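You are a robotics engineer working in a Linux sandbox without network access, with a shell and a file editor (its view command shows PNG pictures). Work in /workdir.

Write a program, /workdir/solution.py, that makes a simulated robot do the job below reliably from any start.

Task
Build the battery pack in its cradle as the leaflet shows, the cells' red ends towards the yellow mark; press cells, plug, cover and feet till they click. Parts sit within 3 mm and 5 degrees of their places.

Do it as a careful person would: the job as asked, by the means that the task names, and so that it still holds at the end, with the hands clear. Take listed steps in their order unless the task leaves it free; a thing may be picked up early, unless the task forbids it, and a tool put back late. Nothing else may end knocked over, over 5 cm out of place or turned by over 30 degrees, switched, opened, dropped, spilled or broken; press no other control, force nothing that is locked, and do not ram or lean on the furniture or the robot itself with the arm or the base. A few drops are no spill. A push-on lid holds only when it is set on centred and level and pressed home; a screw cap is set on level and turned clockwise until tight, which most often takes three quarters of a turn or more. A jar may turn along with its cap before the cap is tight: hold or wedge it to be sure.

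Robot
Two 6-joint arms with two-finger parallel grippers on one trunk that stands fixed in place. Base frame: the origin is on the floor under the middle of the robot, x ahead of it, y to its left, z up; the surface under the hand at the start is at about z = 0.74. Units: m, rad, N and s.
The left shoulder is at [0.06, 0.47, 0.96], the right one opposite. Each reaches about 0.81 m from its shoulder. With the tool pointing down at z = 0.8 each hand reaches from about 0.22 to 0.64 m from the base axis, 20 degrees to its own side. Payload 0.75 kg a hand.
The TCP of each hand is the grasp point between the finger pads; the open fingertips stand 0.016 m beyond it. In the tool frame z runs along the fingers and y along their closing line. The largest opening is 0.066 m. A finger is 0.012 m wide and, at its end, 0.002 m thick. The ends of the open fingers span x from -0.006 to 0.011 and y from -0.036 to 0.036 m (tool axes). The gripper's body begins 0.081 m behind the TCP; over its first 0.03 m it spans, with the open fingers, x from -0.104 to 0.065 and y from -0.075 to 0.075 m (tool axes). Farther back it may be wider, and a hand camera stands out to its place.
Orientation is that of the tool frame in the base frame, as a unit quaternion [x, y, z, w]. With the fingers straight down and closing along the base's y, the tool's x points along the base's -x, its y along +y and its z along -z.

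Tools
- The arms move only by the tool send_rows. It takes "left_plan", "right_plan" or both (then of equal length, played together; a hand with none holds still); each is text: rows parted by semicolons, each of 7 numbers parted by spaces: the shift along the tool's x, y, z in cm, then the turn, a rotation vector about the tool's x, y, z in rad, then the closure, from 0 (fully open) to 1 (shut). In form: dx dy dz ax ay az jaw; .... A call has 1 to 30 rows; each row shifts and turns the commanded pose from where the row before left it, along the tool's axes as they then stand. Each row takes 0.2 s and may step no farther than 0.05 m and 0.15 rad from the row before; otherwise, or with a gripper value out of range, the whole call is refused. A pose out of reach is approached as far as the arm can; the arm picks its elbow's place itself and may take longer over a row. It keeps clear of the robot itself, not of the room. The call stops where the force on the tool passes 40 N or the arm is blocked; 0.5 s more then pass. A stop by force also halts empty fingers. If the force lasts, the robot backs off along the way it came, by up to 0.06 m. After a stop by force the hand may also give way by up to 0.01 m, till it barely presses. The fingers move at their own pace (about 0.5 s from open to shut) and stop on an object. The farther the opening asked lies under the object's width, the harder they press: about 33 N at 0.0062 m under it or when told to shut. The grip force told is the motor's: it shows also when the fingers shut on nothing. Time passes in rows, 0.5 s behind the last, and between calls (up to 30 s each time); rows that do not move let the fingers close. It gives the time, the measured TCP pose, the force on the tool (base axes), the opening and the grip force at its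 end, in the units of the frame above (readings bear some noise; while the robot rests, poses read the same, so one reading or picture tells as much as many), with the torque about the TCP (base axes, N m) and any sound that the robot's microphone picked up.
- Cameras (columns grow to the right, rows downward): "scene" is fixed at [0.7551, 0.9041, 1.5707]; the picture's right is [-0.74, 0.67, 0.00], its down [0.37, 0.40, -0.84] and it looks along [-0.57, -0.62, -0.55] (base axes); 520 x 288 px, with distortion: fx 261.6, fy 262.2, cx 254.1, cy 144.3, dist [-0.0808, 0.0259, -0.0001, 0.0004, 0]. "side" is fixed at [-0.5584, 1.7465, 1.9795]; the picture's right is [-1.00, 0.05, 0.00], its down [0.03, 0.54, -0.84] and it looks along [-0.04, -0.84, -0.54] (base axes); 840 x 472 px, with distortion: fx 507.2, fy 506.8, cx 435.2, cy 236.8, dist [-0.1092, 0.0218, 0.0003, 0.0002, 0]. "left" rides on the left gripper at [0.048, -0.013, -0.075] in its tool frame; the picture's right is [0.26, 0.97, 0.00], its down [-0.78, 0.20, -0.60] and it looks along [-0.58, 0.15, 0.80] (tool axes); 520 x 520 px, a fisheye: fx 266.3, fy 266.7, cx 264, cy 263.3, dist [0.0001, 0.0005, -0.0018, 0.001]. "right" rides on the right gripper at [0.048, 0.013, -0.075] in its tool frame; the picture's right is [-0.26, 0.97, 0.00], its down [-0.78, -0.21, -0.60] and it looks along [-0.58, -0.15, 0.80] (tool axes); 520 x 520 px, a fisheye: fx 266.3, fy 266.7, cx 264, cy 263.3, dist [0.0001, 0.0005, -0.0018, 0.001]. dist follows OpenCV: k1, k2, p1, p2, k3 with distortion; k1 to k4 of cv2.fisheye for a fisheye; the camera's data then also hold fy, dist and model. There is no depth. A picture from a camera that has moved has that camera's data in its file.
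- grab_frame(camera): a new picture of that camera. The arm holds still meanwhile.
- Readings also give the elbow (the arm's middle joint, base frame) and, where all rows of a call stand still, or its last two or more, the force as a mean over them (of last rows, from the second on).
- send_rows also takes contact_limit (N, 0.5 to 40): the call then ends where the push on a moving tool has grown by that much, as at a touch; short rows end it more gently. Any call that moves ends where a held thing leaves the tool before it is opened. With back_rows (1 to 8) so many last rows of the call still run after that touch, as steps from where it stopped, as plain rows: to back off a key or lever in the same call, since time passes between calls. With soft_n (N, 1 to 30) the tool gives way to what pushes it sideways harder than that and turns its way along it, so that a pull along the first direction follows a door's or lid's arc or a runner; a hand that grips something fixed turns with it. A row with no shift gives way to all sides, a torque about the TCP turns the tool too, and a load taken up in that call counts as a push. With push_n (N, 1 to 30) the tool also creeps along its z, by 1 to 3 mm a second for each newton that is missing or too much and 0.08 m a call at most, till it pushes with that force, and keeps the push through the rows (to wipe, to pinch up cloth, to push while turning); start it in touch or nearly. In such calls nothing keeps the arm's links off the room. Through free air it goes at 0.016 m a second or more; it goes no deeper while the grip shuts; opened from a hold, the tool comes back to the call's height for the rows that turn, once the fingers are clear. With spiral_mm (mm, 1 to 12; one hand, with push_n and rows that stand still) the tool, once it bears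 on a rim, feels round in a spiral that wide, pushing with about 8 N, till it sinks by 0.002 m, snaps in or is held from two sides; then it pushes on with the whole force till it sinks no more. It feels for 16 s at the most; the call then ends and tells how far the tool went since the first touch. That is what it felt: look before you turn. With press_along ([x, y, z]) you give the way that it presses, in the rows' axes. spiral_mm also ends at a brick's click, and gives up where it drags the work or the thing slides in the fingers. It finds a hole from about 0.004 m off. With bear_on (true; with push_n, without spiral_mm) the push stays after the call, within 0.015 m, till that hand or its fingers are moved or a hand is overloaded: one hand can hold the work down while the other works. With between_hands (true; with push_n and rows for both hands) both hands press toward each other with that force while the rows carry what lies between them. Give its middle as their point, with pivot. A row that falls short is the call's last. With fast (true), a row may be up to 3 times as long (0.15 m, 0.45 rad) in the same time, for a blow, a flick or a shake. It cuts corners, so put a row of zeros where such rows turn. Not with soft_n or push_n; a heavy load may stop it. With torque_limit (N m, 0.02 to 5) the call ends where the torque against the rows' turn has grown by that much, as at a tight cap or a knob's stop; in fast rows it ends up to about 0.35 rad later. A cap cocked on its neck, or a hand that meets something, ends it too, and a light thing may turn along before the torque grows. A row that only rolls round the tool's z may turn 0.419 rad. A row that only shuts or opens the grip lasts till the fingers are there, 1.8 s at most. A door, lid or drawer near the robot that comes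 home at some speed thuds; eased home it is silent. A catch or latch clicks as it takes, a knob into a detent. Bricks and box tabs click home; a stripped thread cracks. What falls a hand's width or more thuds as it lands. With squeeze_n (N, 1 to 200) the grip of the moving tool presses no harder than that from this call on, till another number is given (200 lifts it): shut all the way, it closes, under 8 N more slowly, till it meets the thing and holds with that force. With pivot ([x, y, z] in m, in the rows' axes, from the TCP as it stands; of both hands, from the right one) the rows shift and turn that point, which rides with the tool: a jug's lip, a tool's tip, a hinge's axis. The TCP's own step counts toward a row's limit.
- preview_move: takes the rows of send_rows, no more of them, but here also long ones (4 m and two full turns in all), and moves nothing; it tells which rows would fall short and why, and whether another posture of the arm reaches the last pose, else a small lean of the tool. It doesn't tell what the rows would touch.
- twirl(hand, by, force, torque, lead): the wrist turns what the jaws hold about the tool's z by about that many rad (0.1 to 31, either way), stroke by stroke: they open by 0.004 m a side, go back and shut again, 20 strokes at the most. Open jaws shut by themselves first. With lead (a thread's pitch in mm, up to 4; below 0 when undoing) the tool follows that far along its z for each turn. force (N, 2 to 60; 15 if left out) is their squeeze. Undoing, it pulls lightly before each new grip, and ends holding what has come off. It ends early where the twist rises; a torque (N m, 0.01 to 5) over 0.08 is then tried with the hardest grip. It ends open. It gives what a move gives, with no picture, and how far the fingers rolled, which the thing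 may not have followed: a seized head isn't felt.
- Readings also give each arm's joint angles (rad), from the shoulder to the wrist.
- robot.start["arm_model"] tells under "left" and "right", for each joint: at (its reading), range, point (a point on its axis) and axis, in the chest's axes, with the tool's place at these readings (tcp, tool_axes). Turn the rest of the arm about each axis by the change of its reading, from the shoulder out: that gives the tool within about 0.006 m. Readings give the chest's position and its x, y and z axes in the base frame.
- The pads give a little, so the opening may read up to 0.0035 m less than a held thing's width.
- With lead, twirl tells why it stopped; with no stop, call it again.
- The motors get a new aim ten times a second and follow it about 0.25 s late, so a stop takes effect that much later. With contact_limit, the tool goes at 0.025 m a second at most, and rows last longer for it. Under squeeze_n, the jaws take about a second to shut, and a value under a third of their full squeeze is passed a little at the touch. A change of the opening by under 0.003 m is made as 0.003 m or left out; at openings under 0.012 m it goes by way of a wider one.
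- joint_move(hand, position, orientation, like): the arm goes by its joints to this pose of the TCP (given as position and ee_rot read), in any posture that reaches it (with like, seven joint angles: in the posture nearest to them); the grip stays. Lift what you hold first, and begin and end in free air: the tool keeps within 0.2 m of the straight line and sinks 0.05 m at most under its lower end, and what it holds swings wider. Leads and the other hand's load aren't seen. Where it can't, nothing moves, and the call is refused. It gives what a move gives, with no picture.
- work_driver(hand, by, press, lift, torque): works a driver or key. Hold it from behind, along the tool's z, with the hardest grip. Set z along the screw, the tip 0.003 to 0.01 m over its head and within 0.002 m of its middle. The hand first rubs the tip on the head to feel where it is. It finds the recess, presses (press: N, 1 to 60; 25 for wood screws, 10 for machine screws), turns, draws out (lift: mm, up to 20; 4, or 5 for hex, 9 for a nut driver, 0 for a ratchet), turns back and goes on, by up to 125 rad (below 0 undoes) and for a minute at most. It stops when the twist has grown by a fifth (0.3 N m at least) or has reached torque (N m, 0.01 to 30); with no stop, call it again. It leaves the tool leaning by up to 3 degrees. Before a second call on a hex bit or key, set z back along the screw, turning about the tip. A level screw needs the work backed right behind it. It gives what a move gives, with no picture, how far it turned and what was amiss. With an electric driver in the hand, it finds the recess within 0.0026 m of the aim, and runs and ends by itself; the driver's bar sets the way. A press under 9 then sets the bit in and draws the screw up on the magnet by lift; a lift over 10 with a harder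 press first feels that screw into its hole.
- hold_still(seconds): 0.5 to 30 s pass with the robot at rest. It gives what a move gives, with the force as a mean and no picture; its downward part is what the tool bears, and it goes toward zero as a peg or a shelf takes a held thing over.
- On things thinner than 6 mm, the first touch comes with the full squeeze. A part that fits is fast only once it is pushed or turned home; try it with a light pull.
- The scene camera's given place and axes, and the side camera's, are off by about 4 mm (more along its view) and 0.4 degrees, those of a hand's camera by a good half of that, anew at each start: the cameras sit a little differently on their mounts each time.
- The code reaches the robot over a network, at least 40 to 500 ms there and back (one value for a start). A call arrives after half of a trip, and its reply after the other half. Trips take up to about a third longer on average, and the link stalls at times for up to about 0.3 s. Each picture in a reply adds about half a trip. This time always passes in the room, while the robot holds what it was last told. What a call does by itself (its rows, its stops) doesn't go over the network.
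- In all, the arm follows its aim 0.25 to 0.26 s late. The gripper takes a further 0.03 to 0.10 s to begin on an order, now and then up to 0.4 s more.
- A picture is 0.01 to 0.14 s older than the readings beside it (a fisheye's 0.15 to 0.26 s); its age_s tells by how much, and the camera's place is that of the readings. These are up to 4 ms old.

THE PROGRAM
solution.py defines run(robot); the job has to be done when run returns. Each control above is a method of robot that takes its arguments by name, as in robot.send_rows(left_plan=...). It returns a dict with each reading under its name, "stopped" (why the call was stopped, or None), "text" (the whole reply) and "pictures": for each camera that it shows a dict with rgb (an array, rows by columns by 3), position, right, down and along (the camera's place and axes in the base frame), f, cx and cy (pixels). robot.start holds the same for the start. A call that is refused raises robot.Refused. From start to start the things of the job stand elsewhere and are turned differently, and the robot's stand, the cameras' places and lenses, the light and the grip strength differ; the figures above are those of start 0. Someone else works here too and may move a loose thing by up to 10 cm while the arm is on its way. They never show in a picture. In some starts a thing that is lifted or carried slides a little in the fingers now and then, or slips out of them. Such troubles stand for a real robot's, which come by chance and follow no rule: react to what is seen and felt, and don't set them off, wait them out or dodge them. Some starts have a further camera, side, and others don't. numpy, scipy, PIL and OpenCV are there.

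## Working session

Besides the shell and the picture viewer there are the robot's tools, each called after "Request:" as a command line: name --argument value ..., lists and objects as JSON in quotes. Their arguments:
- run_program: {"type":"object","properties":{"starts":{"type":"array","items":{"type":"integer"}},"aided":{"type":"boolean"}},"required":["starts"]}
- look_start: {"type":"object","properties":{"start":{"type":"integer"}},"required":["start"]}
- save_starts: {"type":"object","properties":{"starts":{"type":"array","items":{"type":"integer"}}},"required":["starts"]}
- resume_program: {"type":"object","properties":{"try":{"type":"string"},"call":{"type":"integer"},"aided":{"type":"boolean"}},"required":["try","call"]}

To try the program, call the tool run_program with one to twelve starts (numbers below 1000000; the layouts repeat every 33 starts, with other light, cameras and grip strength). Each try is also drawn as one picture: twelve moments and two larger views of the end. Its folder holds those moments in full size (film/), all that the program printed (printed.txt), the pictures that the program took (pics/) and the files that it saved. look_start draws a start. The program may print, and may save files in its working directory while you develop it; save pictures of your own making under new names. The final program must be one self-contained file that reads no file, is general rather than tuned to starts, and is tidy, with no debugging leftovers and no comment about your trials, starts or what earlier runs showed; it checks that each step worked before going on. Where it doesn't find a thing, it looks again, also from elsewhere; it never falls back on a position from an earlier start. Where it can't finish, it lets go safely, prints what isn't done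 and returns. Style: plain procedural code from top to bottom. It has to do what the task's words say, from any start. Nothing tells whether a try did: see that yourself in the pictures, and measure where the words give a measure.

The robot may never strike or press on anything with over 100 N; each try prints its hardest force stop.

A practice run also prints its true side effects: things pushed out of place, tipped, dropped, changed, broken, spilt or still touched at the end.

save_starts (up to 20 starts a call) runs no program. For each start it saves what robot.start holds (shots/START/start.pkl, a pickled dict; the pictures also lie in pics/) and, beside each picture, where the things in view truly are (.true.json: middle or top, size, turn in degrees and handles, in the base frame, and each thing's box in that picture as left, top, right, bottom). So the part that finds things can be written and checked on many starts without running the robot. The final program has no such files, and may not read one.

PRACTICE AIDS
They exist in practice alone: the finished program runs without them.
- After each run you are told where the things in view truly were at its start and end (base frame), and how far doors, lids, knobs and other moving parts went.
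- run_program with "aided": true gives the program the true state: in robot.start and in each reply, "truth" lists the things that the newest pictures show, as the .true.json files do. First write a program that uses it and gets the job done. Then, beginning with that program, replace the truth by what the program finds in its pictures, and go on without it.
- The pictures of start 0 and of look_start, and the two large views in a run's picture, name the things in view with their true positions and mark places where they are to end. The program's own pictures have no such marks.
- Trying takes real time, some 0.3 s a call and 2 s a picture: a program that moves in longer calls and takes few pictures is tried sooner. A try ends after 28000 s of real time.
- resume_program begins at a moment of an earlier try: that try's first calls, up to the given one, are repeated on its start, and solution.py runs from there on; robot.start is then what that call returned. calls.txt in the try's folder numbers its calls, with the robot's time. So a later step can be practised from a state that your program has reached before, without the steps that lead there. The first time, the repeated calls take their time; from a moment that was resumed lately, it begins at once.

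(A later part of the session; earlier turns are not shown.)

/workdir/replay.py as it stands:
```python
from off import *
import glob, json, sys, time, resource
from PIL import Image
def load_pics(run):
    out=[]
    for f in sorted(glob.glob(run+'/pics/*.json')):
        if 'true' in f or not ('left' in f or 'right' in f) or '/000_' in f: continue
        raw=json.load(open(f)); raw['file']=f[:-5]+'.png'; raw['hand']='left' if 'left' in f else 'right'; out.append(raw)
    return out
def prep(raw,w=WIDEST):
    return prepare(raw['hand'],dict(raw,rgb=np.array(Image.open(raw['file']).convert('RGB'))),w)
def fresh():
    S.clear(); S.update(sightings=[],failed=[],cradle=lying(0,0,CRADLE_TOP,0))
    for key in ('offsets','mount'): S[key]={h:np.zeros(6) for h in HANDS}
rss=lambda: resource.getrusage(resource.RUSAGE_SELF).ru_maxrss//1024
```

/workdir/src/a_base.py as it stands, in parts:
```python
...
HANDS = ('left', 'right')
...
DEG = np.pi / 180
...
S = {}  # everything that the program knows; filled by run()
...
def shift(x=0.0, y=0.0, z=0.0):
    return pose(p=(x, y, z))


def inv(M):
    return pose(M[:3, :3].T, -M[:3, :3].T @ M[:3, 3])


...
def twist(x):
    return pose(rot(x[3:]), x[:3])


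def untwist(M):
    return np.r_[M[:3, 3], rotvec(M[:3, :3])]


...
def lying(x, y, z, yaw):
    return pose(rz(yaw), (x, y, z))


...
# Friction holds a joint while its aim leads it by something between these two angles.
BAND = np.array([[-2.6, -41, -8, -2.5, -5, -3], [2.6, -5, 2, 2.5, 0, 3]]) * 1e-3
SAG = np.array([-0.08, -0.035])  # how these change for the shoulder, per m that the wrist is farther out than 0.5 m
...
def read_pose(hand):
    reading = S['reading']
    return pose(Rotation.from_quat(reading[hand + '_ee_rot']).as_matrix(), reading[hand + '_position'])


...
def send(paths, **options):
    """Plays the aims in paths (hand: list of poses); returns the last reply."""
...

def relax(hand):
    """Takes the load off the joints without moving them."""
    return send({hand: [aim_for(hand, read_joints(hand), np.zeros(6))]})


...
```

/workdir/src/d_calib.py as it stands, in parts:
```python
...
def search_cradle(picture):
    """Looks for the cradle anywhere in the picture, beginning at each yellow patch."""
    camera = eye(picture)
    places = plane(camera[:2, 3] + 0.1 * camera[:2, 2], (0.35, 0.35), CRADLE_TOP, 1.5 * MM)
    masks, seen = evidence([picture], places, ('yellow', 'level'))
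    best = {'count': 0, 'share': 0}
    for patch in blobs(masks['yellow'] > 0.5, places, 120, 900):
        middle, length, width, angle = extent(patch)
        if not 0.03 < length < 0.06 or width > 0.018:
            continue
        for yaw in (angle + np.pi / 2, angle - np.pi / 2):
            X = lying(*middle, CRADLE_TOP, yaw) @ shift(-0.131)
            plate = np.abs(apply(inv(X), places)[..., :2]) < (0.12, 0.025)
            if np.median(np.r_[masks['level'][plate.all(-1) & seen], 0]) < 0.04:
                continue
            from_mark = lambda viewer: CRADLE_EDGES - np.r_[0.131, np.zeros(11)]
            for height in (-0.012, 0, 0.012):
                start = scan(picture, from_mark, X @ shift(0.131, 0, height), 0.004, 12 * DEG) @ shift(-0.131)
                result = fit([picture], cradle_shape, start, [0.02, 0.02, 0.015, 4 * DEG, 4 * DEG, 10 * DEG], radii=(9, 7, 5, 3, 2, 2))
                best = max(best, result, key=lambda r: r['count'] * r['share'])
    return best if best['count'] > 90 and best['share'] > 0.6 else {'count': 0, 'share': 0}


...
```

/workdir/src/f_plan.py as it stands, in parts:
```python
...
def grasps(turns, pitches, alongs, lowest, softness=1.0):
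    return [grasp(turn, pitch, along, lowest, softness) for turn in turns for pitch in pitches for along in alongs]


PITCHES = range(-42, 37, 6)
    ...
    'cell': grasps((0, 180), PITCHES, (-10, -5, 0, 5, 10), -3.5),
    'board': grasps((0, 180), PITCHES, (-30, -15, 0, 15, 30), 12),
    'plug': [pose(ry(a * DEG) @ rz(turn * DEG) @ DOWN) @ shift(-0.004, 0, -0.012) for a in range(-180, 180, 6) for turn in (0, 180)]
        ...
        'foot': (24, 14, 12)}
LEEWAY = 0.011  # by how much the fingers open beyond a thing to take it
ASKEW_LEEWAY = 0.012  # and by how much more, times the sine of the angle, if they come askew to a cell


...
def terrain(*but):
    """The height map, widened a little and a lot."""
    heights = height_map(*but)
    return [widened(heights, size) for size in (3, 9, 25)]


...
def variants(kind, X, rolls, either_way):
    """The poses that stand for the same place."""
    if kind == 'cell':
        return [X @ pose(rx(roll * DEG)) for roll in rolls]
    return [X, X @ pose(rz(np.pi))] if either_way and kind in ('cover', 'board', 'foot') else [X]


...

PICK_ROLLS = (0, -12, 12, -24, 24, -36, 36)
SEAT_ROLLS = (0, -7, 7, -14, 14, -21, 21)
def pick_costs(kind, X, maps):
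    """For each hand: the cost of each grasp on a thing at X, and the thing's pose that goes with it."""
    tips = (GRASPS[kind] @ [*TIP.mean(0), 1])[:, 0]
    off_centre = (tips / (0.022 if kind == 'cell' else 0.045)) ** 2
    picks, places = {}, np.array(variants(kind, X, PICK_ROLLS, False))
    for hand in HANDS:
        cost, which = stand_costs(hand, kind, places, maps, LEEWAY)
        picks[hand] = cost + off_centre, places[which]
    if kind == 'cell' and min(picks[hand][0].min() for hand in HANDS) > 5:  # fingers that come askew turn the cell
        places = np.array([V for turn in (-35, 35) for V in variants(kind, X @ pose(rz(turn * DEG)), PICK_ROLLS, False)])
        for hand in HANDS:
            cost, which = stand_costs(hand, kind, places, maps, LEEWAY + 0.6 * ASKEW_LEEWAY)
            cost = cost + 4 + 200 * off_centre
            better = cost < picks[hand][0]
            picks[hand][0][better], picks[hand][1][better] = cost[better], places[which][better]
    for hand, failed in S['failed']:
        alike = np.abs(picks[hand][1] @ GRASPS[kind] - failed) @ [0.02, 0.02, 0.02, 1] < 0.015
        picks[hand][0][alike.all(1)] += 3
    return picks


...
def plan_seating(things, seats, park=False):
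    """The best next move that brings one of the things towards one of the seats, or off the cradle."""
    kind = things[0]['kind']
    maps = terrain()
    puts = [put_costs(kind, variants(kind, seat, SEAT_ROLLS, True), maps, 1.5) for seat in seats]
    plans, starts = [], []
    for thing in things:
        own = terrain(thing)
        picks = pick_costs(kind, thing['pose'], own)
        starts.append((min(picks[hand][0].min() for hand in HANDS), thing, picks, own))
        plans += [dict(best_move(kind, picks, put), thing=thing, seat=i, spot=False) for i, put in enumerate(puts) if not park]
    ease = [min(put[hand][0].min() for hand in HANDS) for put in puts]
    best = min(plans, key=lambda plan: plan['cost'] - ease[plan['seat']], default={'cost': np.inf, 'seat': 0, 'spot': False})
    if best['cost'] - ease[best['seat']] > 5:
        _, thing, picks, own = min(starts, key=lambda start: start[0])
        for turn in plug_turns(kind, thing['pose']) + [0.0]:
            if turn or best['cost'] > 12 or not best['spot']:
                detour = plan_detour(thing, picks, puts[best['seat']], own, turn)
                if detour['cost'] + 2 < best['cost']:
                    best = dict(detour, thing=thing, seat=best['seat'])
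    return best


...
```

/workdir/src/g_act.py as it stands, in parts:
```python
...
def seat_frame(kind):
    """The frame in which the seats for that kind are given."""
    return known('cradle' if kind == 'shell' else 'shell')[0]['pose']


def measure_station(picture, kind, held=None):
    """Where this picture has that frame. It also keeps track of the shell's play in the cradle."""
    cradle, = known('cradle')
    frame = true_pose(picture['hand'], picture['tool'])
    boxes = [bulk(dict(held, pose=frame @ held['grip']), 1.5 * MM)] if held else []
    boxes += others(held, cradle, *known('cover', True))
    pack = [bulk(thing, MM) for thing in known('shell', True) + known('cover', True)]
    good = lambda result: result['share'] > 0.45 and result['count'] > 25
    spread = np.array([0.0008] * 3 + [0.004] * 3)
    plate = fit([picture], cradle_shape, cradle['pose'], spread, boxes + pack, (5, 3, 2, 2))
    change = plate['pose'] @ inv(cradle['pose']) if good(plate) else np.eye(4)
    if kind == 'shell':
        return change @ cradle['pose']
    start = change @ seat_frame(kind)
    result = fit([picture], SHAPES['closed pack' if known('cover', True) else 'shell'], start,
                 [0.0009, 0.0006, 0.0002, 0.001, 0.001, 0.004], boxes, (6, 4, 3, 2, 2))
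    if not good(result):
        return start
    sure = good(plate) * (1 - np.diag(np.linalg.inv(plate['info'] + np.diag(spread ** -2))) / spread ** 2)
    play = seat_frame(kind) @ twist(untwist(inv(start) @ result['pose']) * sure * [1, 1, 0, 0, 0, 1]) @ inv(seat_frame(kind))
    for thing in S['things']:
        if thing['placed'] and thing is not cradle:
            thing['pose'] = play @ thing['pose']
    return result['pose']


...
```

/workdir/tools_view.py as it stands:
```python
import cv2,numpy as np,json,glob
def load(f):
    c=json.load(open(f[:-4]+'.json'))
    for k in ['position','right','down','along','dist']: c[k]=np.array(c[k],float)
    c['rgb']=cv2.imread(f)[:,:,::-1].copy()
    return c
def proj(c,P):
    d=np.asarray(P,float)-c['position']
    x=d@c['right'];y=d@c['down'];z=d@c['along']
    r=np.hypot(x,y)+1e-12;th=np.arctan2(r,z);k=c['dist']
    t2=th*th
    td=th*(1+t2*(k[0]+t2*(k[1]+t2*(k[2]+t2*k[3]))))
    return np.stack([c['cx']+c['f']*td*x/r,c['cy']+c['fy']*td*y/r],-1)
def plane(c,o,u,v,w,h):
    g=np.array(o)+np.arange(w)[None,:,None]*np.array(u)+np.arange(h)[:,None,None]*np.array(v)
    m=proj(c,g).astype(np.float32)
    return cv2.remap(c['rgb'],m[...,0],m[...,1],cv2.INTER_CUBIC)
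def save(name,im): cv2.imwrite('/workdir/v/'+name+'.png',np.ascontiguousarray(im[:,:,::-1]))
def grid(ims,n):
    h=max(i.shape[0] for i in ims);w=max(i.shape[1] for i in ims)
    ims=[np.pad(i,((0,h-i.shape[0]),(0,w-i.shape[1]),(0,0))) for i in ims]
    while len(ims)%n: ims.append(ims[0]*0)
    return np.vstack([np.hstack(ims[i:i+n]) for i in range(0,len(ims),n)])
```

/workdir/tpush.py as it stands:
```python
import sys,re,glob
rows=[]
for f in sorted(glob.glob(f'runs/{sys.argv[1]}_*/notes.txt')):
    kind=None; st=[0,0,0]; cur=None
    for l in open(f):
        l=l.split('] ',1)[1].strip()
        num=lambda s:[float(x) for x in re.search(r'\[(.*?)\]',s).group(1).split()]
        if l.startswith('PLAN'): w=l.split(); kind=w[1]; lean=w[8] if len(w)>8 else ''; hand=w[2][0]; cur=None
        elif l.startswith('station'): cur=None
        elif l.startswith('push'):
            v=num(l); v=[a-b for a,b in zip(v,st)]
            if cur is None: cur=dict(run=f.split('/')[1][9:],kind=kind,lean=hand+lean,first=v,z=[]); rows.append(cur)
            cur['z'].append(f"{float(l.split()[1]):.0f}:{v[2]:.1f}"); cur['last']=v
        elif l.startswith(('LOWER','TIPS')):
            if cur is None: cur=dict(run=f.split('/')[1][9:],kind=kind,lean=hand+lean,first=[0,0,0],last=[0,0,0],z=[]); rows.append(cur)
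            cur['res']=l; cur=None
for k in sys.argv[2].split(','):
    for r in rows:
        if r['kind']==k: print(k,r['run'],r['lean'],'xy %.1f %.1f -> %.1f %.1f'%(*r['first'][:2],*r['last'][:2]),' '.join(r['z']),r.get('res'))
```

```bash
cd /workdir; cat solution.py; ls runs | tail -5; cat runs/020*/printed.txt | cut -c1-600; python3 tpush.py 019 shell,board,plug,cover,foot | cut -c1-200 | head -80
```

```text
import numpy as np
def run(robot):
    r = robot.start
    show = lambda r: print(r['t'], r['right_position'], r['right_wrist_force'], r['stopped'], [l for l in r['text'].split('\n') if not l.startswith(('t:', 'left', 'right', 'chest'))])
    show(r)
    for mm, n in ((3, 14), (5, 20)):
        r = robot.send_rows(right_plan='0 0 0 0 0 0 1; 0 0 0 0 0 0 1', push_n=n, spiral_mm=mm)
        show(r)
        if 'heard' in r['text']: break
    g = robot.grab_frame(camera='right')
    print([(t['name'], t['centre'], t['tilt']) for t in g['truth'] if 'cover' in t['name'] or 'shell' in t['name']])
019_start15
019_start2
019_start7
019_start8
020_start0
864.4 [0.495, -0.0983, 0.7785] [2.1, -0.7, 5.9] None []
872.9 [0.4923, -0.0994, 0.7728] [-4.6, -4.7, 0.6] stopped in row 2 (right hand): it sank and bears again, or is held from two sides; the commanded pose is now the measured one ['the right tool went since the first touch: [-0.0025, -0.0013, -0.0053]', 'heard: snap', 'stopped in row 2 (right hand): it sank and bears again, or is held from two sides; the commanded pose is now the measured one']
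[('battery shell', [0.491, -0.1, 0.754], 0), ('battery cover', [0.491, -0.091, 0.764], 0)]
shell 0 l29 xy 0.5 0.3 -> 0.8 0.9 3:-0.5 8:-0.6 LOWER [ 0.9 -0.8 -0.6] clicks 0 nudge [0. 0.]
shell 11 l29 xy 1.3 -0.3 -> 2.1 0.4 3:0.3 8:0.7 LOWER [ 0.4 -2.1  0.7] clicks 0 nudge [0. 0.]
shell 12 l11 xy 0.8 0.4 -> 0.2 0.0 3:3.4 8:0.3 LOWER [ 0.  -0.2  0.3] clicks 0 nudge [0. 0.]
shell 13 r29 xy -3.1 0.9 -> -3.7 -0.8 3:6.5 8:6.0 13:2.3 LOWER [-0.7  3.7  2.3] clicks 0 nudge [0. 0.]
shell 13 r29 xy -1.5 0.4 -> -1.1 -1.3 3:5.4 8:4.8 13:1.0 LOWER [-1.3  1.1  1. ] clicks 0 nudge [ 0. -0.]
shell 14 l11 xy 1.8 2.5 -> 2.4 1.2 3:5.0 8:1.6 LOWER [ 1.3 -2.4  1.6] clicks 0 nudge [0. 0.]
shell 14 l11 xy 1.7 0.0 -> 2.4 0.6 3:0.0 8:-0.3 LOWER [ 0.6 -2.4 -0.3] clicks 0 nudge [0. 0.]
shell 14 l11 xy 0.6 -0.9 -> 0.8 -1.1 3:0.2 8:-0.6 LOWER [-1.1 -0.8 -0.6] clicks 0 nudge [0. 0.]
shell 15 l11 xy 0.8 -0.8 -> 0.7 -0.7 3:1.6 8:1.7 LOWER [-0.7 -0.7  1.7] clicks 0 nudge [0. 0.]
shell 2 l11 xy 0.7 -0.1 -> 0.8 0.2 3:0.6 8:0.4 LOWER [ 0.1 -0.8  0.4] clicks 0 nudge [0. 0.]
shell 7 l36 xy 1.9 1.3 -> 1.2 0.4 3:6.1 8:2.5 13:2.4 LOWER [ 0.4 -1.2  2.4] clicks 0 nudge [0. 0.]
shell 7 l36 xy 0.7 0.1 -> 0.5 0.2 3:1.0 8:1.1 LOWER [ 0.2 -0.5  1.1] clicks 0 nudge [-0.2  0.7]
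shell 8 l11 xy 0.6 -0.0 -> 0.3 0.3 3:0.8 8:0.1 LOWER [ 0.3 -0.3  0.1] clicks 0 nudge [0. 0.]
board 0 r11 xy -0.3 0.3 -> 1.0 -1.5 3:7.4 8:-0.3 LOWER [-1.5 -1.  -0.3] clicks 0 nudge [0. 0.]
board 11 r36 xy 0.1 -1.7 -> -0.1 -1.2 3:1.0 8:0.6 LOWER [-1.2  0.   0.6] clicks 0 nudge [0. 0.]
board 12 l6 xy 0.8 0.2 -> 0.8 1.1 3:1.4 8:1.1 LOWER [ 1.1 -0.8  1.1] clicks 0 nudge [0. 0.]
board 14 l11 xy 1.6 -0.1 -> 1.8 -0.1 3:2.8 8:2.5 13:2.3 LOWER [-0.1 -1.8  2.3] clicks 0 nudge [0. 0.]
board 14 l11 xy 2.3 0.2 -> 2.9 0.5 3:2.9 8:2.5 13:2.4 LOWER [ 0.5 -2.9  2.4] clicks 0 nudge [0.  0.1]
board 14 l11 xy 1.6 -0.2 -> 0.5 -0.8 3:3.0 8:2.2 13:-1.6 LOWER [-0.8 -0.5 -1.6] clicks 0 nudge [-0.  0.]
board 15 r11 xy -1.6 2.3 -> -1.6 2.3 3:10.4 8:10.4 13:10.3 LOWER [ 2.3  1.6 10.3] clicks 0 nudge [0. 0.]
board 15 r11 xy -1.6 0.7 -> 0.6 -2.1 3:9.8 8:1.7 LOWER [-2.1 -0.6  1.7] clicks 0 nudge [-0. -0.]
board 2 l6 xy 0.7 1.0 -> 0.3 0.9 3:4.3 8:4.2 13:4.0 LOWER [ 0.9 -0.3  4. ] clicks 0 nudge [0. 0.]
board 2 l6 xy 0.8 -0.4 -> 1.0 0.5 3:4.5 8:4.3 13:4.1 LOWER [ 0.5 -1.   4.1] clicks 0 nudge [-0.9  0.3]
board 2 l6 xy 0.3 -0.5 -> 0.4 -0.2 3:0.5 8:0.6 LOWER [-0.2 -0.4  0.6] clicks 0 nudge [-0.4  0.8]
board 7 r11 xy -0.1 2.0 -> 1.6 0.9 3:4.1 8:-1.5 LOWER [ 0.8 -1.7 -1.4] clicks 0 nudge [0. 0.]
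board 8 l6 xy -1.5 -0.2 -> -1.6 0.2 3:1.9 8:-0.5 LOWER [ 0.3  1.6 -0.5] clicks 0 nudge [0. 0.]
plug 0 r0 xy 0.8 -0.2 -> 0.9 -0.2 3:2.0 8:1.9 14:0.8 LOWER [-0.2 -0.9  0.8] clicks 1 nudge [0. 0.]
plug 11 r0 xy -1.3 -1.4 -> -1.4 -0.8 3:2.1 8:1.7 14:0.5 LOWER [-0.8  1.4  0.5] clicks 1 nudge [0. 0.]
plug 12 r0 xy -0.1 -1.4 -> -0.4 -0.8 3:1.9 8:1.7 14:0.9 LOWER [-0.8  0.4  0.9] clicks 1 nudge [0. 0.]
plug 14 r0 xy -0.1 1.2 -> -0.3 1.1 3:1.3 8:1.1 14:0.0 LOWER [1.1 0.3 0. ] clicks 1 nudge [0. 0.]
plug 15 r6 xy 0.2 1.3 -> 0.1 1.5 3:6.6 8:6.7 LOWER [ 1.5 -0.1  6.7] clicks 0 nudge [0. 0.]
plug 15 r6 xy -1.0 1.1 -> -1.3 2.1 3:6.6 8:6.2 LOWER [2.1 1.1 6.2] clicks 0 nudge [-0.5  0. ]
plug 15 r6 xy -0.9 -1.0 -> -0.9 -0.4 3:2.0 8:1.7 14:0.6 LOWER [-0.4 -0.3  0.6] clicks 1 nudge [-0. -0.]
plug 8 r6 xy -1.9 1.1 -> -2.0 1.5 3:6.4 8:6.4 LOWER [1.5 2.  6.4] clicks 0 nudge [0. 0.]
plug 8 r6 xy -0.4 -0.3 -> -0.2 -0.6 3:1.7 8:1.4 14:0.3 LOWER [-0.6  0.2  0.3] clicks 1 nudge [-0. -0.]
cover 0 r0 xy 0.7 0.9 -> 0.7 0.9 3:6.2 8:6.1 LOWER [ 0.9 -0.7  6.1] clicks 0 nudge [0. 0.]
cover 0 r0 xy 0.9 0.8 -> 0.9 0.9 3:5.8 8:5.9 LOWER [ 1.  -0.9  5.9] clicks 0 nudge [-0.6  0.5]
cover 0 r0 xy 0.6 0.3 -> 0.7 0.4 3:6.7 8:6.6 LOWER [ 0.4 -0.7  6.6] clicks 0 nudge [-0.5  0.5]
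cover 0 r0 xy -0.9 0.6 -> -0.6 0.4 3:6.9 8:4.6 14:4.6 20:4.6 LOWER [0.4 0.6 4.6] clicks 0 nudge [-0.5  0.9]
cover 0 r0 xy 3.5 0.6 -> 47.0 0.7 4:21.8 10:21.9 16:21.8 21:21.8 26:21.8 4:21.5 10:21.8 16:21.8 21:21.7 26:21.8 4:23.4 10:23.3 16:23.3 21:23.3 26:23.3 TIPS False
cover 0 r0 xy -0.6 1.7 -> -0.6 1.8 3:7.7 8:7.7 LOWER [1.8 0.7 7.7] clicks 0 nudge [0. 0.]
cover 0 r0 xy 1.4 -0.3 -> 1.8 -0.3 3:3.1 8:1.9 14:1.7 20:1.0 LOWER [-0.2 -1.8  1. ] clicks 1 nudge [-0.1 -0. ]
cover 11 r24 xy -0.8 1.4 -> -1.0 1.4 3:5.5 8:5.6 LOWER [1.4 1.  5.6] clicks 0 nudge [0. 0.]
cover 11 r24 xy -0.9 0.1 -> -1.1 0.9 3:5.7 8:5.5 LOWER [0.9 1.1 5.5] clicks 0 nudge [-0.3 -0.2]
cover 11 r24 xy -0.3 0.7 -> -0.5 0.9 3:5.7 8:5.5 LOWER [0.9 0.5 5.5] clicks 0 nudge [-0.3 -0.4]
cover 11 r24 xy -0.1 -0.8 -> -0.4 -0.8 3:1.9 8:1.2 14:0.4 LOWER [-0.9  0.3  0.4] clicks 1 nudge [-0.8 -0.5]
cover 12 r6 xy -1.2 -0.3 -> -0.8 -0.2 3:1.8 8:0.2 LOWER [-0.2  0.8  0.2] clicks 1 nudge [0. 0.]
cover 14 r11 xy -1.5 -0.8 -> -1.8 -0.6 3:5.6 8:5.6 LOWER [-0.7  1.8  5.6] clicks 0 nudge [0. 0.]
cover 14 r11 xy -1.8 1.1 -> -2.0 0.8 3:2.7 8:1.3 LOWER [0.8 2.1 1.3] clicks 1 nudge [ 0.  -0.1]
cover 15 r11 xy -0.2 1.7 -> -0.3 1.9 3:4.9 8:5.0 LOWER [2.1 0.3 5. ] clicks 0 nudge [0. 0.]
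cover 15 r11 xy -1.6 -0.0 -> -1.7 0.5 3:4.2 8:3.9 14:3.8 20:3.5 LOWER [0.6 1.8 3.5] clicks 0 nudge [-0. -0.]
cover 15 r11 xy -2.6 0.6 -> 42.9 1.4 4:23.3 10:23.0 16:22.7 21:22.8 26:22.8 4:23.8 10:23.7 16:23.7 21:23.6 26:23.8 4:23.3 10:23.2 16:23.2 21:23.1 26:22.9 TIPS False
cover 8 r29 xy -1.0 -0.9 -> -1.5 -1.3 3:3.3 8:3.0 14:1.8 LOWER [-1.3  1.6  1.7] clicks 1 nudge [0. 0.]
foot 0 r0 xy -0.2 -0.8 -> 0.3 -0.9 3:0.8 8:0.5 14:-0.3 LOWER [-0.9 -0.6 -0.3] clicks 1 nudge [0. 0.]
foot 0 r18 xy 5.7 0.9 -> 5.4 1.2 3:3.6 8:3.6 LOWER [1.  1.8 3.6] clicks 0 nudge [0. 0.]
foot 0 r18 xy 42.4 1.6 -> 42.1 2.0 3:1.1 8:0.8 14:0.8 20:0.7 LOWER [0.9 4.2 0.7] clicks 0 nudge [-0. -0.]
foot 0 r18 xy 41.8 2.0 -> 41.4 2.6 3:0.7 8:0.8 14:0.9 20:0.8 LOWER [1.6 5.2 0.8] clicks 0 nudge [-0. -0.]
foot 0 r18 xy 43.1 0.9 -> 43.0 1.9 3:1.0 8:0.7 14:0.4 20:0.4 LOWER [0.9 2.7 0.4] clicks 0 nudge [-0. -0.]
foot 11 r6 xy -0.4 -0.7 -> -0.6 -0.6 3:-0.3 8:-0.5 14:-1.4 LOWER [-0.6  0.6 -1.4] clicks 1 nudge [0. 0.]
foot 11 l29 xy 0.8 -0.3 -> 1.3 0.1 3:2.4 8:1.7 14:1.4 20:1.4 LOWER [ 0.1 -1.   1.4] clicks 0 nudge [0. 0.]
foot 11 l29 xy 1.4 3.2 -> 1.3 2.6 4:16.8 10:15.6 TIPS True
foot 12 r0 xy -0.9 -0.6 -> -0.8 -0.2 3:3.2 8:2.7 14:1.8 LOWER [-0.3  0.7  1.8] clicks 1 nudge [0. 0.]
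foot 12 r36 xy -0.4 -1.0 -> -0.3 -0.6 3:2.6 8:2.2 14:1.3 LOWER [-0.6  1.8  1.3] clicks 1 nudge [0. 0.]
foot 14 r0 xy -1.2 0.4 -> -1.1 -0.1 3:1.3 8:0.0 LOWER [-0.1  0.8  0. ] clicks 1 nudge [0. 0.]
foot 14 l36 xy 3.5 1.5 -> 4.0 1.7 3:4.1 8:3.6 LOWER [ 1.8 -1.7  3.6] clicks 0 nudge [0. 0.]
foot 14 l36 xy 20.0 4.0 -> 20.6 4.7 3:5.1 8:4.6 LOWER [ 6.6 -2.4  4.6] clicks 0 nudge [-0.  0.]
foot 14 l36 xy 17.6 4.4 -> 18.0 4.7 3:4.7 8:4.4 LOWER [6.5 0.6 4.4] clicks 0 nudge [-0.  0.]
foot 14 l36 xy 19.4 3.6 -> 19.5 3.9 3:5.2 8:4.8 LOWER [ 5.4 -1.2  4.8] clicks 0 nudge [-0. -0.]
foot 14 l36 xy 18.7 3.8 -> 18.7 3.8 3:5.2 8:4.6 LOWER [ 5.3 -0.3  4.6] clicks 0 nudge [-0.  0.]
foot 14 l36 xy 259.2 -146.3 -> 259.2 -146.3 2:-26.6 None
foot 14 l0 xy 14.3 -2.1 -> 14.8 -1.7 3:2.9 8:0.9 14:0.6 20:0.3 LOWER [-2.2 -0.7  0.3] clicks 0 nudge [0. 0.]
foot 8 r11 xy -0.6 -0.3 -> -0.7 -0.9 3:0.8 8:0.6 14:-0.4 LOWER [-0.9  0.7 -0.4] clicks 1 nudge [0. 0.]
foot 8 l29 xy 1.7 3.3 -> 1.8 3.7 3:4.3 8:4.0 LOWER [ 3.7 -1.6  4. ] clicks 0 nudge [0. 0.]
foot 8 l29 xy 3.8 3.5 -> 3.8 3.9 3:4.7 8:4.4 LOWER [ 4.9 -1.5  4.4] clicks 0 nudge [-0.  0.]
foot 8 l29 xy 3.1 3.6 -> 3.0 3.8 3:4.7 8:4.5 LOWER [ 4.7 -0.7  4.5] clicks 0 nudge [-0.  0.]
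foot 8 l29 xy 3.7 2.3 -> 3.8 2.7 3:4.8 8:4.7 LOWER [ 3.3 -1.4  4.7] clicks 0 nudge [-0.  0.]
foot 8 l29 xy 2.6 2.4 -> 2.9 3.0 3:5.1 8:4.7 LOWER [ 3.7 -0.6  4.7] clicks 0 nudge [-0.  0.]
foot 8 l29 xy 237.0 -78.4 -> 237.0 -78.4 2:-29.8 None
foot 8 l29 xy 3.8 6.6 -> 4.1 7.2 3:4.8 8:4.7 LOWER [ 9.  -1.9  4.7] clicks 0 nudge [0. 0.]
foot 8 l29 xy 4.5 5.6 -> 4.7 6.0 3:5.0 8:4.6 LOWER [ 7.5 -2.4  4.6] clicks 0 nudge [-0.  0.]
```

```bash
cd /workdir; cat ttruth.py; for r in runs/017_* runs/019_*; do grep -n "left the" $r/notes.txt | while read l; do n=${l%%:*}; echo "$r $(head -$n $r/notes.txt | grep PLAN | tail -1 | cut -c1-120) || $(echo $l | cut -c1-20)"; done; done
```

```text
"""./py ttruth.py run name [from] [to]: truth of a thing over pictures (only changes)"""
import pickle,sys,numpy as np
d=pickle.load(open(sys.argv[1]+'/log.pkl','rb')); a=int(sys.argv[3]) if len(sys.argv)>3 else 0; b=int(sys.argv[4]) if len(sys.argv)>4 else 999
last=None
for i,p in enumerate(d['pics']):
    if a<=i<=b and p.get('truth'):
        t=[(np.round(np.array(x.get('centre',x.get('middle')))*1000,1).tolist(),x.get('yaw')) for x in p['truth'] if sys.argv[2] in x['name']]
        if t and t!=last: print(i,round(p['t']),t); last=t
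runs/017_start1 [602|102] PLAN cover right seat0 cost 1.7 lean 30 29 from [ 440.7 -169.1  740.9] to [492.5  54.3 753.9] || 250:[618|104] STOP s
runs/017_start1 [697|118] PLAN foot right seat1 cost 0.3 lean 11 11 from [428.3 -75.2 738.3] to [492.3 -23.7 770.1] || 295:[742|123] STOP s
runs/017_start3 [168|30] PLAN shell right seat0 cost 4.9 lean 29 29 from [431.8 140.4 742.7] to [539.1 -95.3 747.6] || 38:[203|33] STOP sto
runs/017_start5 [529|80] PLAN cell right seat0 cost 1.7 lean 16 11 from [ 580.  -112.9  749.1] to [479.  -19.4 758.4] || 201:[552|83] STOP st
runs/017_start8 [108|16] PLAN cell left spot cost 2.2 lean 3 6 from [444.4 100.7 754.9] to [285. 285. 749.] || 20:[127|18] STOP sto
runs/019_start12 [645|105] PLAN cover right seat0 cost 0.2 lean 11 11 from [ 393.8 -230.6  739.7] to [446.9  11.4 753.4] || 258:[660|108] STOP s
runs/019_start15 [51|11] PLAN cell right spot cost 9.1 lean 13 6 from [511.7 -51.  755. ] to [ 585. -405.  749.] || 8:[76|13] STOP stopp
runs/019_start15 [391|67] PLAN cell right seat0 cost 1.5 lean 24 6 from [405.4  87.2 749.6] to [482.3 -38.5 758.3] || 164:[403|69] STOP st
runs/019_start15 [700|117] PLAN cover right seat0 cost 0.3 lean 11 11 from [ 444.2 -253.3  737.2] to [495.5 -38.5 753.6] || 287:[718|119] STOP s
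```

```bash
cd /workdir; for x in "017_start1 250" "017_start1 295" "017_start3 38" "017_start5 201" "017_start8 20" "019_start12 258" "019_start15 8" "019_start15 164" "019_start15 287"; do set -- $x; echo "== $1"; sed -n "$(($2-4)),$(($2+9))p" runs/$1/notes.txt | grep -v "settle\|SAID stopp" | cut -c1-150; done; grep -c "SURVEY" runs/01[79]_*/notes.txt
```

```text
== 017_start1
[610|104]  track True [ 0.1 -0.3 -0.  -0.1 -0.   0. ] 181 0.99
[618|104]   STOP stopped in row 5 (right hand): the held thing left the tool; the commanded pose is now the measured one
[648|112] SURVEY 1116112
[656|112] TAKE False 
[656|112] PLAN cover right seat0 cost 1.7 lean 30 29 from [ 439.7 -170.4  740. ] to [492.5  54.3 753.9]
[660|113]  track True [-0.5 -0.6  1.6 -0.2 -0.1 -0.1] 184 1.00
[662|114]  track True [-0.5 -0.4  0.  -0.2  0.  -0. ] 180 1.00
[673|115]  grip True [-0.3 -0.1 -0.1  0.  -0.1 -0.1] [(130, 0.99), (131, 1.0)] w 57.3
== 017_start1
[735|123]   push 14 [-0.7  0.5  3.2] 20.8
[736|123]   push 20 [-0.6  0.7  3.1] 28.1
[738|123]   push 26 [-0.6  0.4  3.1] 30.6
[738|123] LOWER in
[742|123]   STOP stopped in row 4 (right hand): the held thing left the tool; the commanded pose is now the measured one
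[745|124]  station [ 0.   0.1  1.6 -0.  -0.   0. ] [(138, 0.99), (8, 0.67)]
[745|124]  offset [ 0.1 -0.4  6.7  1.   2.2  0. ] 60 1.00
[756|124]   push 4 [-0.4  0.8 15.3] 10.4
[757|124]   push 10 [ 0.1  1.1 14.6] 16.3
[759|124]   SAID heard: snap
[759|124]   push 16 [-0.2  0.9 14. ] 23.5
[762|124] TIPS True
[762|124] PUT foot True
== 017_start3
[192|33]  grip True [-0.5  0.4  1.3  0.2  0.9 -0.4] [(173, 1.0), (172, 0.99)] w 57.2
[192|33] TAKE True [70.6  0.1  5.8 78.9  0.2  2.8]
[203|33]   STOP stopped in row 16 (right hand): the held thing left the tool; the commanded pose is now the measured one
[222|41] SURVEY 1116112
[235|41] PUT shell False
[235|41] PLAN shell right seat0 cost 2.8 lean 0 0 from [480.  -73.4 746.2] to [539.1 -95.3 747.6]
[243|41] ANCHOR right [ 531.3 -125.5  841.5]
[263|49] SURVEY 1116112
[274|49] TAKE False 
[274|49] PLAN shell right seat0 cost 3.0 lean 0 0 from [478.2 -71.5 747. ] to [539.1 -95.3 747.6]
[278|50]  track True [-1.2 -0.2  1.2 -0.1  0.2  0.1] 163 1.00
== 017_start5
[547|83]  grip True [ 0.3  0.1  0.9 -0.   0.1 -0.4] [(54, 1.0), (52, 0.96)] w 16.9
[547|83] TAKE True [-0.8 -0.1 -3.7 -9.1 -0.1 -0.6]
[552|83]   STOP stopped in row 18 (right hand): the held thing left the tool; the commanded pose is now the measured one
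[576|91] SURVEY 1116112
[580|91] PUT cell False
[580|91] PLAN cell right seat0 cost 3.6 lean 29 18 from [ 658.3 -128.8  750. ] to [479.  -19.4 758.4]
[586|92]  track True [ 0.2 -0.5  0.1  0.  -0.1  0.7] 85 1.00
[588|93]  track True [ 0.4 -0.3  0.  -0.   0.4  0. ] 85 1.00
[600|94]  grip True [-0.9 -0.1 -0.2 -0.   0.5 -0.2] [(51, 1.0), (53, 1.0)] w 16.9
== 017_start8
[118|18]  track True [ 0.1 -0.   0.6  0.  -0.8 -0. ] 85 1.00
[127|18]   STOP stopped in row 5 (left hand): the held thing left the tool; the commanded pose is now the measured one
[152|26] SURVEY 1116112
[167|26] TAKE False 
[167|26] PLAN cell left spot cost 2.3 lean 12 11 from [441.1  92.6 754.3] to [645. 300. 749.]
[180|27]  track True [-0.4  0.1  0.4  0.   1.3  0. ] 80 0.94
[182|28]  track True [-0.1  0.   0.7  0.   0.5 -0.1] 83 0.98
[189|29]  grip True [-0.2  0.1 -0.   0.  -0.3  0.1] [(47, 0.89), (49, 0.92)] w 16.9
== 019_start12
[657|108]  grip True [ 0.5 -0.4  0.4  0.1  0.1 -0.2] [(133, 1.0), (132, 1.0)] w 57.0
[657|108] TAKE True [-5.5  0.4  3.6  3.3  0.4  3.1]
[660|108]   STOP stopped in row 9 (right hand): the held thing left the tool; the commanded pose is now the measured one
[681|116] SURVEY 1116112
[684|116] PUT cover False
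[684|116] PLAN cover right seat0 cost 0.5 lean 5 6 from [ 406.6 -155.6  742.5] to [446.9  11.4 753.4]
[691|117]  track True [ 0.6  1.   1.8 -0.3 -0.1  0.3] 166 0.90
[693|118]  track True [ 0.4 -0.1  0.6 -0.3 -0.1  0. ] 159 0.88
[700|119]  grip True [-0.  -0.8  0.4  0.2 -0.1 -0.5] [(112, 0.73), (119, 0.77)] w 57.6
== 019_start15
[68|13]  track True [ 0.1  0.1  0.2 -0.  -0.4 -0.1] 80 0.94
[76|13]   STOP stopped in row 4 (right hand): the held thing left the tool; the commanded pose is now the measured one
[98|21] SURVEY 1116112
[111|21] TAKE False 
[111|21] PLAN cell right spot cost 2.9 lean 13 6 from [528.4 -55.4 755.2] to [ 570. -405.  749.]
[119|22]  track True [ 1.  -0.7 -0.2  0.  -0.4 -0.2] 78 0.92
[120|23]  track True [-0.  -0.3  0.5 -0.  -0.2 -0. ] 82 0.96
[128|24]  grip True [ 0.1  0.1 -0.1 -0.  -0.2  0.2] [(49, 0.98), (49, 0.98)] w 17.0
== 019_start15
[396|69]  track True [ 0.5 -0.5 -0.3  0.  -0.  -0.1] 83 0.98
[403|69]   STOP stopped in row 5 (right hand): the held thing left the tool; the commanded pose is now the measured one
[425|77] SURVEY 1116112
[433|77] TAKE False 
[433|77] PLAN cell right seat0 cost 2.7 lean 27 11 from [437.3  92.  749.3] to [482.3 -38.5 758.3]
[439|78]  track True [ 1.3 -1.  -0.6 -0.  -2.  -0.1] 84 0.99
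[440|79]  track True [ 0.   0.1  0.3 -0.  -0.1 -0.1] 84 0.99
[448|80]  grip True [-0.7  0.1  0.2 -0.   0.1  0.3] [(43, 1.0), (43, 1.0)] w 17.0
== 019_start15
[707|119]  track True [-0.2 -0.4  0.3 -0.1 -0.   0. ] 162 0.99
[718|119]   STOP stopped in row 5 (right hand): the held thing left the tool; the commanded pose is now the measured one
[742|127] SURVEY 1116112
[752|127] TAKE False 
[752|127] PLAN cover right seat0 cost 0.2 lean 12 11 from [ 442.8 -255.3  739.9] to [495.5 -38.5 753.6]
[760|128]  track True [-0.9 -0.5  0.8 -0.1  0.   0.1] 184 1.00
[762|129]  track True [ 0.  -0.   0.2 -0.1 -0.  -0. ] 165 0.99
[770|130]  grip True [-0.6  0.2  0.2 -0.3  0.  -0.3] [(134, 1.0), (134, 1.0)] w 57.0
runs/017_start0/notes.txt:8
runs/017_start1/notes.txt:4
runs/017_start2/notes.txt:8
runs/017_start3/notes.txt:5
runs/017_start4/notes.txt:3
runs/017_start5/notes.txt:4
runs/017_start6/notes.txt:2
runs/017_start7/notes.txt:8
runs/017_start8/notes.txt:8
runs/017_start9/notes.txt:2
runs/019_start0/notes.txt:8
runs/019_start10/notes.txt:0
runs/019_start11/notes.txt:2
runs/019_start12/notes.txt:3
runs/019_start13/notes.txt:8
runs/019_start14/notes.txt:6
runs/019_start15/notes.txt:8
runs/019_start2/notes.txt:8
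runs/019_start7/notes.txt:5
runs/019_start8/notes.txt:1
```

```bash
cd /workdir; python3 tpush.py 019 cell | cut -c1-170; grep -h "TIPS" runs/019_*/notes.txt | sort | awk '{print $3}' | sort | uniq -c
```

```text
cell 0 r7 xy 0.8 -0.8 -> 0.9 -1.0 3:4.6 8:0.8 LOWER [-1.  -0.9  0.8] clicks 1 nudge [0. 0.]
cell 0 r6 xy -0.5 0.0 -> -0.3 -0.9 3:6.3 8:1.4 LOWER [-0.9  0.3  1.4] clicks 1 nudge [0. 0.]
cell 0 r18 xy -0.8 2.5 -> -0.7 2.5 3:9.7 8:9.3 LOWER [2.5 0.7 9.3] clicks 0 nudge [0. 0.]
cell 0 r18 xy 0.6 -0.4 -> 0.8 -1.3 3:5.7 8:2.1 LOWER [-1.3 -0.8  2.1] clicks 1 nudge [-0. -0.]
cell 0 r0 xy 0.8 0.5 -> 1.0 -1.1 3:6.9 8:3.0 14:-0.3 LOWER [-1.1 -1.  -0.3] clicks 1 nudge [0. 0.]
cell 0 r0 xy 0.7 0.0 -> 1.1 -1.2 3:6.1 8:2.5 14:-0.7 LOWER [-1.2 -1.1 -0.7] clicks 1 nudge [0. 0.]
cell 0 l19 xy 0.6 0.8 -> 0.1 -0.0 3:6.3 8:1.0 LOWER [-0.  -0.1  1. ] clicks 1 nudge [0. 0.]
cell 11 r9 xy -1.6 2.6 -> -1.4 -0.9 3:7.5 8:0.0 LOWER [-0.9  1.4  0. ] clicks 1 nudge [0. 0.]
cell 11 r21 xy -0.3 1.8 -> -0.3 -0.5 3:7.7 8:1.7 LOWER [-0.5  0.3  1.7] clicks 1 nudge [0. 0.]
cell 11 l24 xy 0.5 0.3 -> 0.2 -0.7 3:5.4 8:0.9 LOWER [-0.7 -0.2  0.9] clicks 1 nudge [0. 0.]
cell 11 r6 xy -0.1 -0.5 -> -0.0 -0.5 3:2.4 8:0.6 LOWER [-0.5  0.   0.6] clicks 1 nudge [0. 0.]
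cell 11 r13 xy -0.1 -1.1 -> 0.2 -1.5 3:4.6 8:1.1 LOWER [-1.5 -0.3  1.1] clicks 1 nudge [0. 0.]
cell 11 l13 xy 0.0 0.4 -> -0.3 -0.4 3:5.8 8:1.6 LOWER [-0.4  0.3  1.6] clicks 1 nudge [0. 0.]
cell 12 l9 xy 0.6 0.9 -> 0.4 -0.3 3:5.7 8:1.2 LOWER [-0.3 -0.4  1.2] clicks 1 nudge [0. 0.]
cell 12 r0 xy -0.9 0.0 -> -0.3 -1.5 3:7.2 8:3.9 14:0.4 LOWER [-1.5  0.3  0.4] clicks 1 nudge [0. 0.]
cell 12 l0 xy 1.1 0.8 -> 0.5 -0.6 3:7.5 8:4.8 14:0.5 LOWER [-0.6 -0.5  0.5] clicks 1 nudge [0. 0.]
cell 12 r0 xy -1.1 0.9 -> -0.4 0.0 3:6.0 8:1.5 LOWER [0.  0.4 1.5] clicks 1 nudge [0. 0.]
cell 12 l0 xy 1.3 0.7 -> 1.0 -0.1 3:7.2 8:3.1 14:0.5 LOWER [-0.1 -1.   0.5] clicks 1 nudge [0. 0.]
cell 12 l0 xy 0.9 0.4 -> 0.5 -0.7 3:6.1 8:1.3 LOWER [-0.7 -0.5  1.3] clicks 1 nudge [0. 0.]
cell 13 r9 xy -0.1 -0.5 -> 0.2 -1.9 3:6.5 8:2.0 LOWER [-1.9 -0.2  2. ] clicks 1 nudge [0. 0.]
cell 13 r18 xy -1.0 -0.5 -> -0.9 -1.4 3:6.2 8:1.2 LOWER [-1.4  0.9  1.2] clicks 1 nudge [0. 0.]
cell 13 l24 xy 1.2 0.6 -> 1.0 -0.1 3:5.9 8:0.6 LOWER [-0.1 -1.   0.6] clicks 1 nudge [0. 0.]
cell 13 r0 xy -0.8 -0.3 -> -0.7 -1.4 3:6.4 8:1.7 LOWER [-1.4  0.7  1.7] clicks 1 nudge [0. 0.]
cell 13 r13 xy -0.2 -0.3 -> -0.3 -1.0 3:5.8 8:0.4 LOWER [-1.   0.3  0.4] clicks 1 nudge [0. 0.]
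cell 14 r9 xy -0.7 1.8 -> -0.3 1.3 3:6.1 8:1.5 LOWER [1.3 0.3 1.5] clicks 1 nudge [0. 0.]
cell 14 r18 xy 1.6 -0.7 -> 1.5 -0.4 3:2.4 8:1.0 LOWER [-0.4 -1.5  1. ] clicks 1 nudge [0. 0.]
cell 14 l18 xy 1.5 0.5 -> 1.9 0.2 3:4.6 8:0.6 LOWER [ 0.3 -1.9  0.6] clicks 1 nudge [0. 0.]
cell 14 r0 xy 0.1 -0.4 -> 0.1 -0.4 3:3.2 8:0.8 LOWER [-0.4 -0.1  0.8] clicks 1 nudge [0. 0.]
cell 14 r13 xy -0.5 1.0 -> -0.4 0.5 3:6.1 8:1.9 LOWER [0.5 0.4 1.9] clicks 1 nudge [0. 0.]
cell 14 l0 xy -0.5 1.2 -> -1.3 -0.2 3:6.3 8:1.4 LOWER [-0.2  1.3  1.4] clicks 1 nudge [0. 0.]
cell 15 r15 xy 0.3 -0.2 -> 0.9 -0.7 3:5.9 8:2.3 14:-0.0 LOWER [-0.7 -0.9 -0. ] clicks 1 nudge [0. 0.]
cell 15 r0 xy -0.8 0.3 -> -0.3 -0.3 3:6.9 8:2.8 14:0.0 LOWER [-0.3  0.3  0. ] clicks 1 nudge [0. 0.]
cell 15 l14 xy 0.0 -0.3 -> 0.0 -0.8 3:4.8 8:1.3 LOWER [-0.8 -0.   1.3] clicks 1 nudge [0. 0.]
cell 15 l9 xy -0.1 -0.5 -> 0.0 -0.7 3:3.1 8:-0.1 LOWER [-0.7 -0.  -0.1] clicks 1 nudge [0. 0.]
cell 15 r0 xy -0.2 0.1 -> 0.2 -0.9 3:6.0 8:1.3 LOWER [-0.9 -0.2  1.3] clicks 1 nudge [0. 0.]
cell 15 r11 xy -0.1 -1.0 -> 1.0 -2.0 3:5.7 8:0.3 LOWER [-2.  -1.   0.3] clicks 1 nudge [0. 0.]
cell 2 l9 xy 0.4 -0.5 -> -0.0 -0.7 3:5.4 8:0.6 LOWER [-0.7  0.   0.6] clicks 1 nudge [0. 0.]
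cell 2 r15 xy 0.2 0.3 -> 0.6 -0.3 3:5.5 8:1.0 LOWER [-0.3 -0.6  1.1] clicks 1 nudge [0. 0.]
cell 2 l6 xy 0.6 0.3 -> 0.3 -1.0 3:6.3 8:1.5 LOWER [-1.  -0.2  1.5] clicks 1 nudge [0. 0.]
cell 2 l0 xy 0.1 0.5 -> -0.4 -0.4 3:6.5 8:2.1 LOWER [-0.4  0.4  2.2] clicks 1 nudge [0. 0.]
cell 2 l6 xy 1.0 1.7 -> 0.7 0.8 3:6.6 8:1.4 LOWER [ 0.8 -0.7  1.4] clicks 1 nudge [0. 0.]
cell 2 r11 xy 0.9 -0.2 -> 0.3 -0.3 3:2.6 8:1.7 14:-0.3 LOWER [-0.3 -0.3 -0.3] clicks 1 nudge [0. 0.]
cell 7 r9 xy -1.2 0.0 -> -1.1 -0.2 3:4.5 8:1.0 LOWER [-0.2  1.1  1. ] clicks 1 nudge [0. 0.]
cell 7 l15 xy 0.1 0.5 -> -0.8 -0.8 3:7.3 8:2.0 LOWER [-0.8  0.9  2. ] clicks 1 nudge [0. 0.]
cell 7 r0 xy -0.6 -0.5 -> -0.3 -1.2 3:5.6 8:1.2 LOWER [-1.1  0.4  1.2] clicks 1 nudge [0. 0.]
cell 7 r0 xy -0.6 0.4 -> -0.8 -0.1 3:6.2 8:1.7 LOWER [-0.1  0.8  1.7] clicks 1 nudge [0. 0.]
cell 7 r6 xy -2.0 1.2 -> -2.2 1.1 3:4.1 8:0.2 LOWER [1.2 2.2 0.2] clicks 1 nudge [0. 0.]
cell 7 r29 xy -1.9 3.2 -> -1.6 3.6 3:9.6 8:8.0 LOWER [3.6 1.5 8. ] clicks 0 nudge [0. 0.]
cell 7 r29 xy -2.2 1.1 -> -2.4 0.9 3:6.0 8:0.6 LOWER [1.  2.4 0.6] clicks 1 nudge [-0. -0.]
cell 8 l9 xy 0.4 0.5 -> -0.3 -0.3 3:6.7 8:2.8 LOWER [-0.3  0.3  2.8] clicks 1 nudge [0. 0.]
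cell 8 r15 xy 0.2 0.2 -> 0.2 0.2 3:5.3 8:1.8 14:-0.4 LOWER [ 0.2 -0.2 -0.4] clicks 1 nudge [0. 0.]
cell 8 l0 xy 1.3 0.2 -> 1.0 -0.2 3:4.5 8:0.3 LOWER [-0.2 -1.   0.3] clicks 1 nudge [0. 0.]
cell 8 l6 xy 0.9 0.5 -> 0.3 -0.8 3:6.2 8:0.0 LOWER [-0.8 -0.2  0. ] clicks 1 nudge [0. 0.]
cell 8 l6 xy 1.5 0.6 -> 1.1 0.1 3:6.5 8:2.4 14:-0.1 LOWER [ 0.1 -1.1 -0.1] clicks 1 nudge [0. 0.]
cell 8 r11 xy 0.9 -1.0 -> 1.1 -1.5 3:5.2 8:3.0 14:0.2 LOWER [-1.5 -1.1  0.2] clicks 1 nudge [0. 0.]
      2 False
      1 True
```

```bash
cd /workdir; ls runs/019_start11/pics | head -12; ls runs/019_start11/pics | grep -c "png"; ./py - <<'E'
from off import *
from replay import load_pics
d=pickle.load(open('runs/019_start11/log.pkl','rb')); print(len(d['pics']), len(load_pics('runs/019_start11')))
E
du -sh runs; df -h /workdir | tail -1
```

```text
000_left.json
000_left.png
000_right.json
000_right.png
000_scene.json
000_scene.png
000_side.json
000_side.png
004_left.json
004_left.png
005_right.json
005_right.png
143
139 139
4.3G	runs
/dev/vda        252G  6.0G   76G   8% /
```

```bash
cd /workdir; python3 - <<'E'
import re
def sub(path, old, new, n=1):
    s=open(path).read()
    assert s.count(old)==n, (path, old, s.count(old))
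    open(path,'w').write(s.replace(old,new))
# 3 band
sub('src/a_base.py', "BAND = np.array([[-2.6, -41, -8, -2.5, -5, -3], [2.6, -5, 2, 2.5, 0, 3]]) * 1e-3", "BAND = np.array([[-2.7, -46, -12, -2.7, -6, -3], [2.7, -5, 2.5, 2.7, 1, 3]]) * 1e-3")
sub('src/a_base.py', '''def relax(hand):''', '''def feel_round(hand):
    """Bears down and feels round in a spiral, till what the tool holds sinks in."""
    down = S['aim'][hand][:3, :3].T @ [0, 0, -1]
    send({hand: [S['aim'][hand]] * 2}, push_n=14, spiral_mm=3, press_along=down.tolist())
    S['aim'][hand] = read_pose(hand)


def relax(hand):''')
# 2 plate
sub('src/d_calib.py', "seen], 0]) < 0.04:", "seen], 0]) < -0.25:")
sub('src/d_calib.py', "best['share'] > 0.6 else", "best['share'] > 0.7 else")
# 1 play
sub('src/g_act.py', '''    play = seat_frame(kind) @ twist(untwist(inv(start) @ result['pose']) * sure * [1, 1, 0, 0, 0, 1]) @ inv(seat_frame(kind))
''', '''    x, y, _, _, _, turn = untwist(inv(start) @ result['pose']) * sure
    play = seat_frame(kind) @ lying(x, y, 0, turn) @ inv(seat_frame(kind))
    play = lying(*play[:2, 3], 0, turn)
''')
# 6 far cells
sub('src/f_plan.py', '''LEEWAY = 0.011  # by how much the fingers open beyond a thing to take it
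ASKEW_LEEWAY = 0.012  # and by how much more, times the sine of the angle, if they come askew to a cell
''', '''LEEWAY = 0.011  # by how much the fingers open beyond a thing to take it
''')
sub('src/f_plan.py', "PICK_ROLLS = (0, -12, 12, -24, 24, -36, 36)", "PICK_ROLLS = (0, -12, 12, -24, 24, -32, 32, -38, 38, -44, 44)")
sub('src/f_plan.py', '''    picks, places = {}, np.array(variants(kind, X, PICK_ROLLS, False))
''', '''    picks, places = {}, np.array(variants(kind, X, PICK_ROLLS, False))
    if kind == 'cell':  # the bench stops the lower finger early; the upper one rolls the cell towards it
        places = np.array([shift(*X[:3, 1] * -0.006 * np.sin(roll * DEG)) @ V for roll, V in zip(PICK_ROLLS, places)])
''')
s=open('src/f_plan.py').read()
a=s.index("    if kind == 'cell' and min(picks[hand][0].min() for hand in HANDS) > 5:"); b=s.index("    for hand, failed in S['failed']:")
open('src/f_plan.py','w').write(s[:a]+s[b:])
sub('src/f_plan.py', "'board': grasps((0, 180), PITCHES, (-30, -15, 0, 15, 30), 12),", "'board': grasps((0, 180), PITCHES, (-30, -15, 0, 15, 30), 13),")
# 7 memory
sub('src/f_plan.py', '''        own = terrain(thing)
        picks = pick_costs(kind, thing['pose'], own)
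        starts.append((min(picks[hand][0].min() for hand in HANDS), thing, picks, own))
''', '''        picks = pick_costs(kind, thing['pose'], terrain(thing))
        starts.append((min(picks[hand][0].min() for hand in HANDS), thing, picks))
''')
sub('src/f_plan.py', "        _, thing, picks, own = min(starts, key=lambda start: start[0])", "        _, thing, picks = min(starts, key=lambda start: start[0])")
sub('src/f_plan.py', "puts[best['seat']], own, turn)", "puts[best['seat']], terrain(thing), turn)")
E
sed -n '/^def plan_seating/,/^def cheapest/p' src/f_plan.py
```

```text
def plan_seating(things, seats, park=False):
    """The best next move that brings one of the things towards one of the seats, or off the cradle."""
    kind = things[0]['kind']
    maps = terrain()
    puts = [put_costs(kind, variants(kind, seat, SEAT_ROLLS, True), maps, 1.5) for seat in seats]
    plans, starts = [], []
    for thing in things:
        picks = pick_costs(kind, thing['pose'], terrain(thing))
        starts.append((min(picks[hand][0].min() for hand in HANDS), thing, picks))
        plans += [dict(best_move(kind, picks, put), thing=thing, seat=i, spot=False) for i, put in enumerate(puts) if not park]
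    ease = [min(put[hand][0].min() for hand in HANDS) for put in puts]
    best = min(plans, key=lambda plan: plan['cost'] - ease[plan['seat']], default={'cost': np.inf, 'seat': 0, 'spot': False})
    if best['cost'] - ease[best['seat']] > 5:
        _, thing, picks = min(starts, key=lambda start: start[0])
        for turn in plug_turns(kind, thing['pose']) + [0.0]:
            if turn or best['cost'] > 12 or not best['spot']:
                detour = plan_detour(thing, picks, puts[best['seat']], terrain(thing), turn)
                if detour['cost'] + 2 < best['cost']:
                    best = dict(detour, thing=thing, seat=best['seat'])
    return best


def cheapest(options, maps, width):
```

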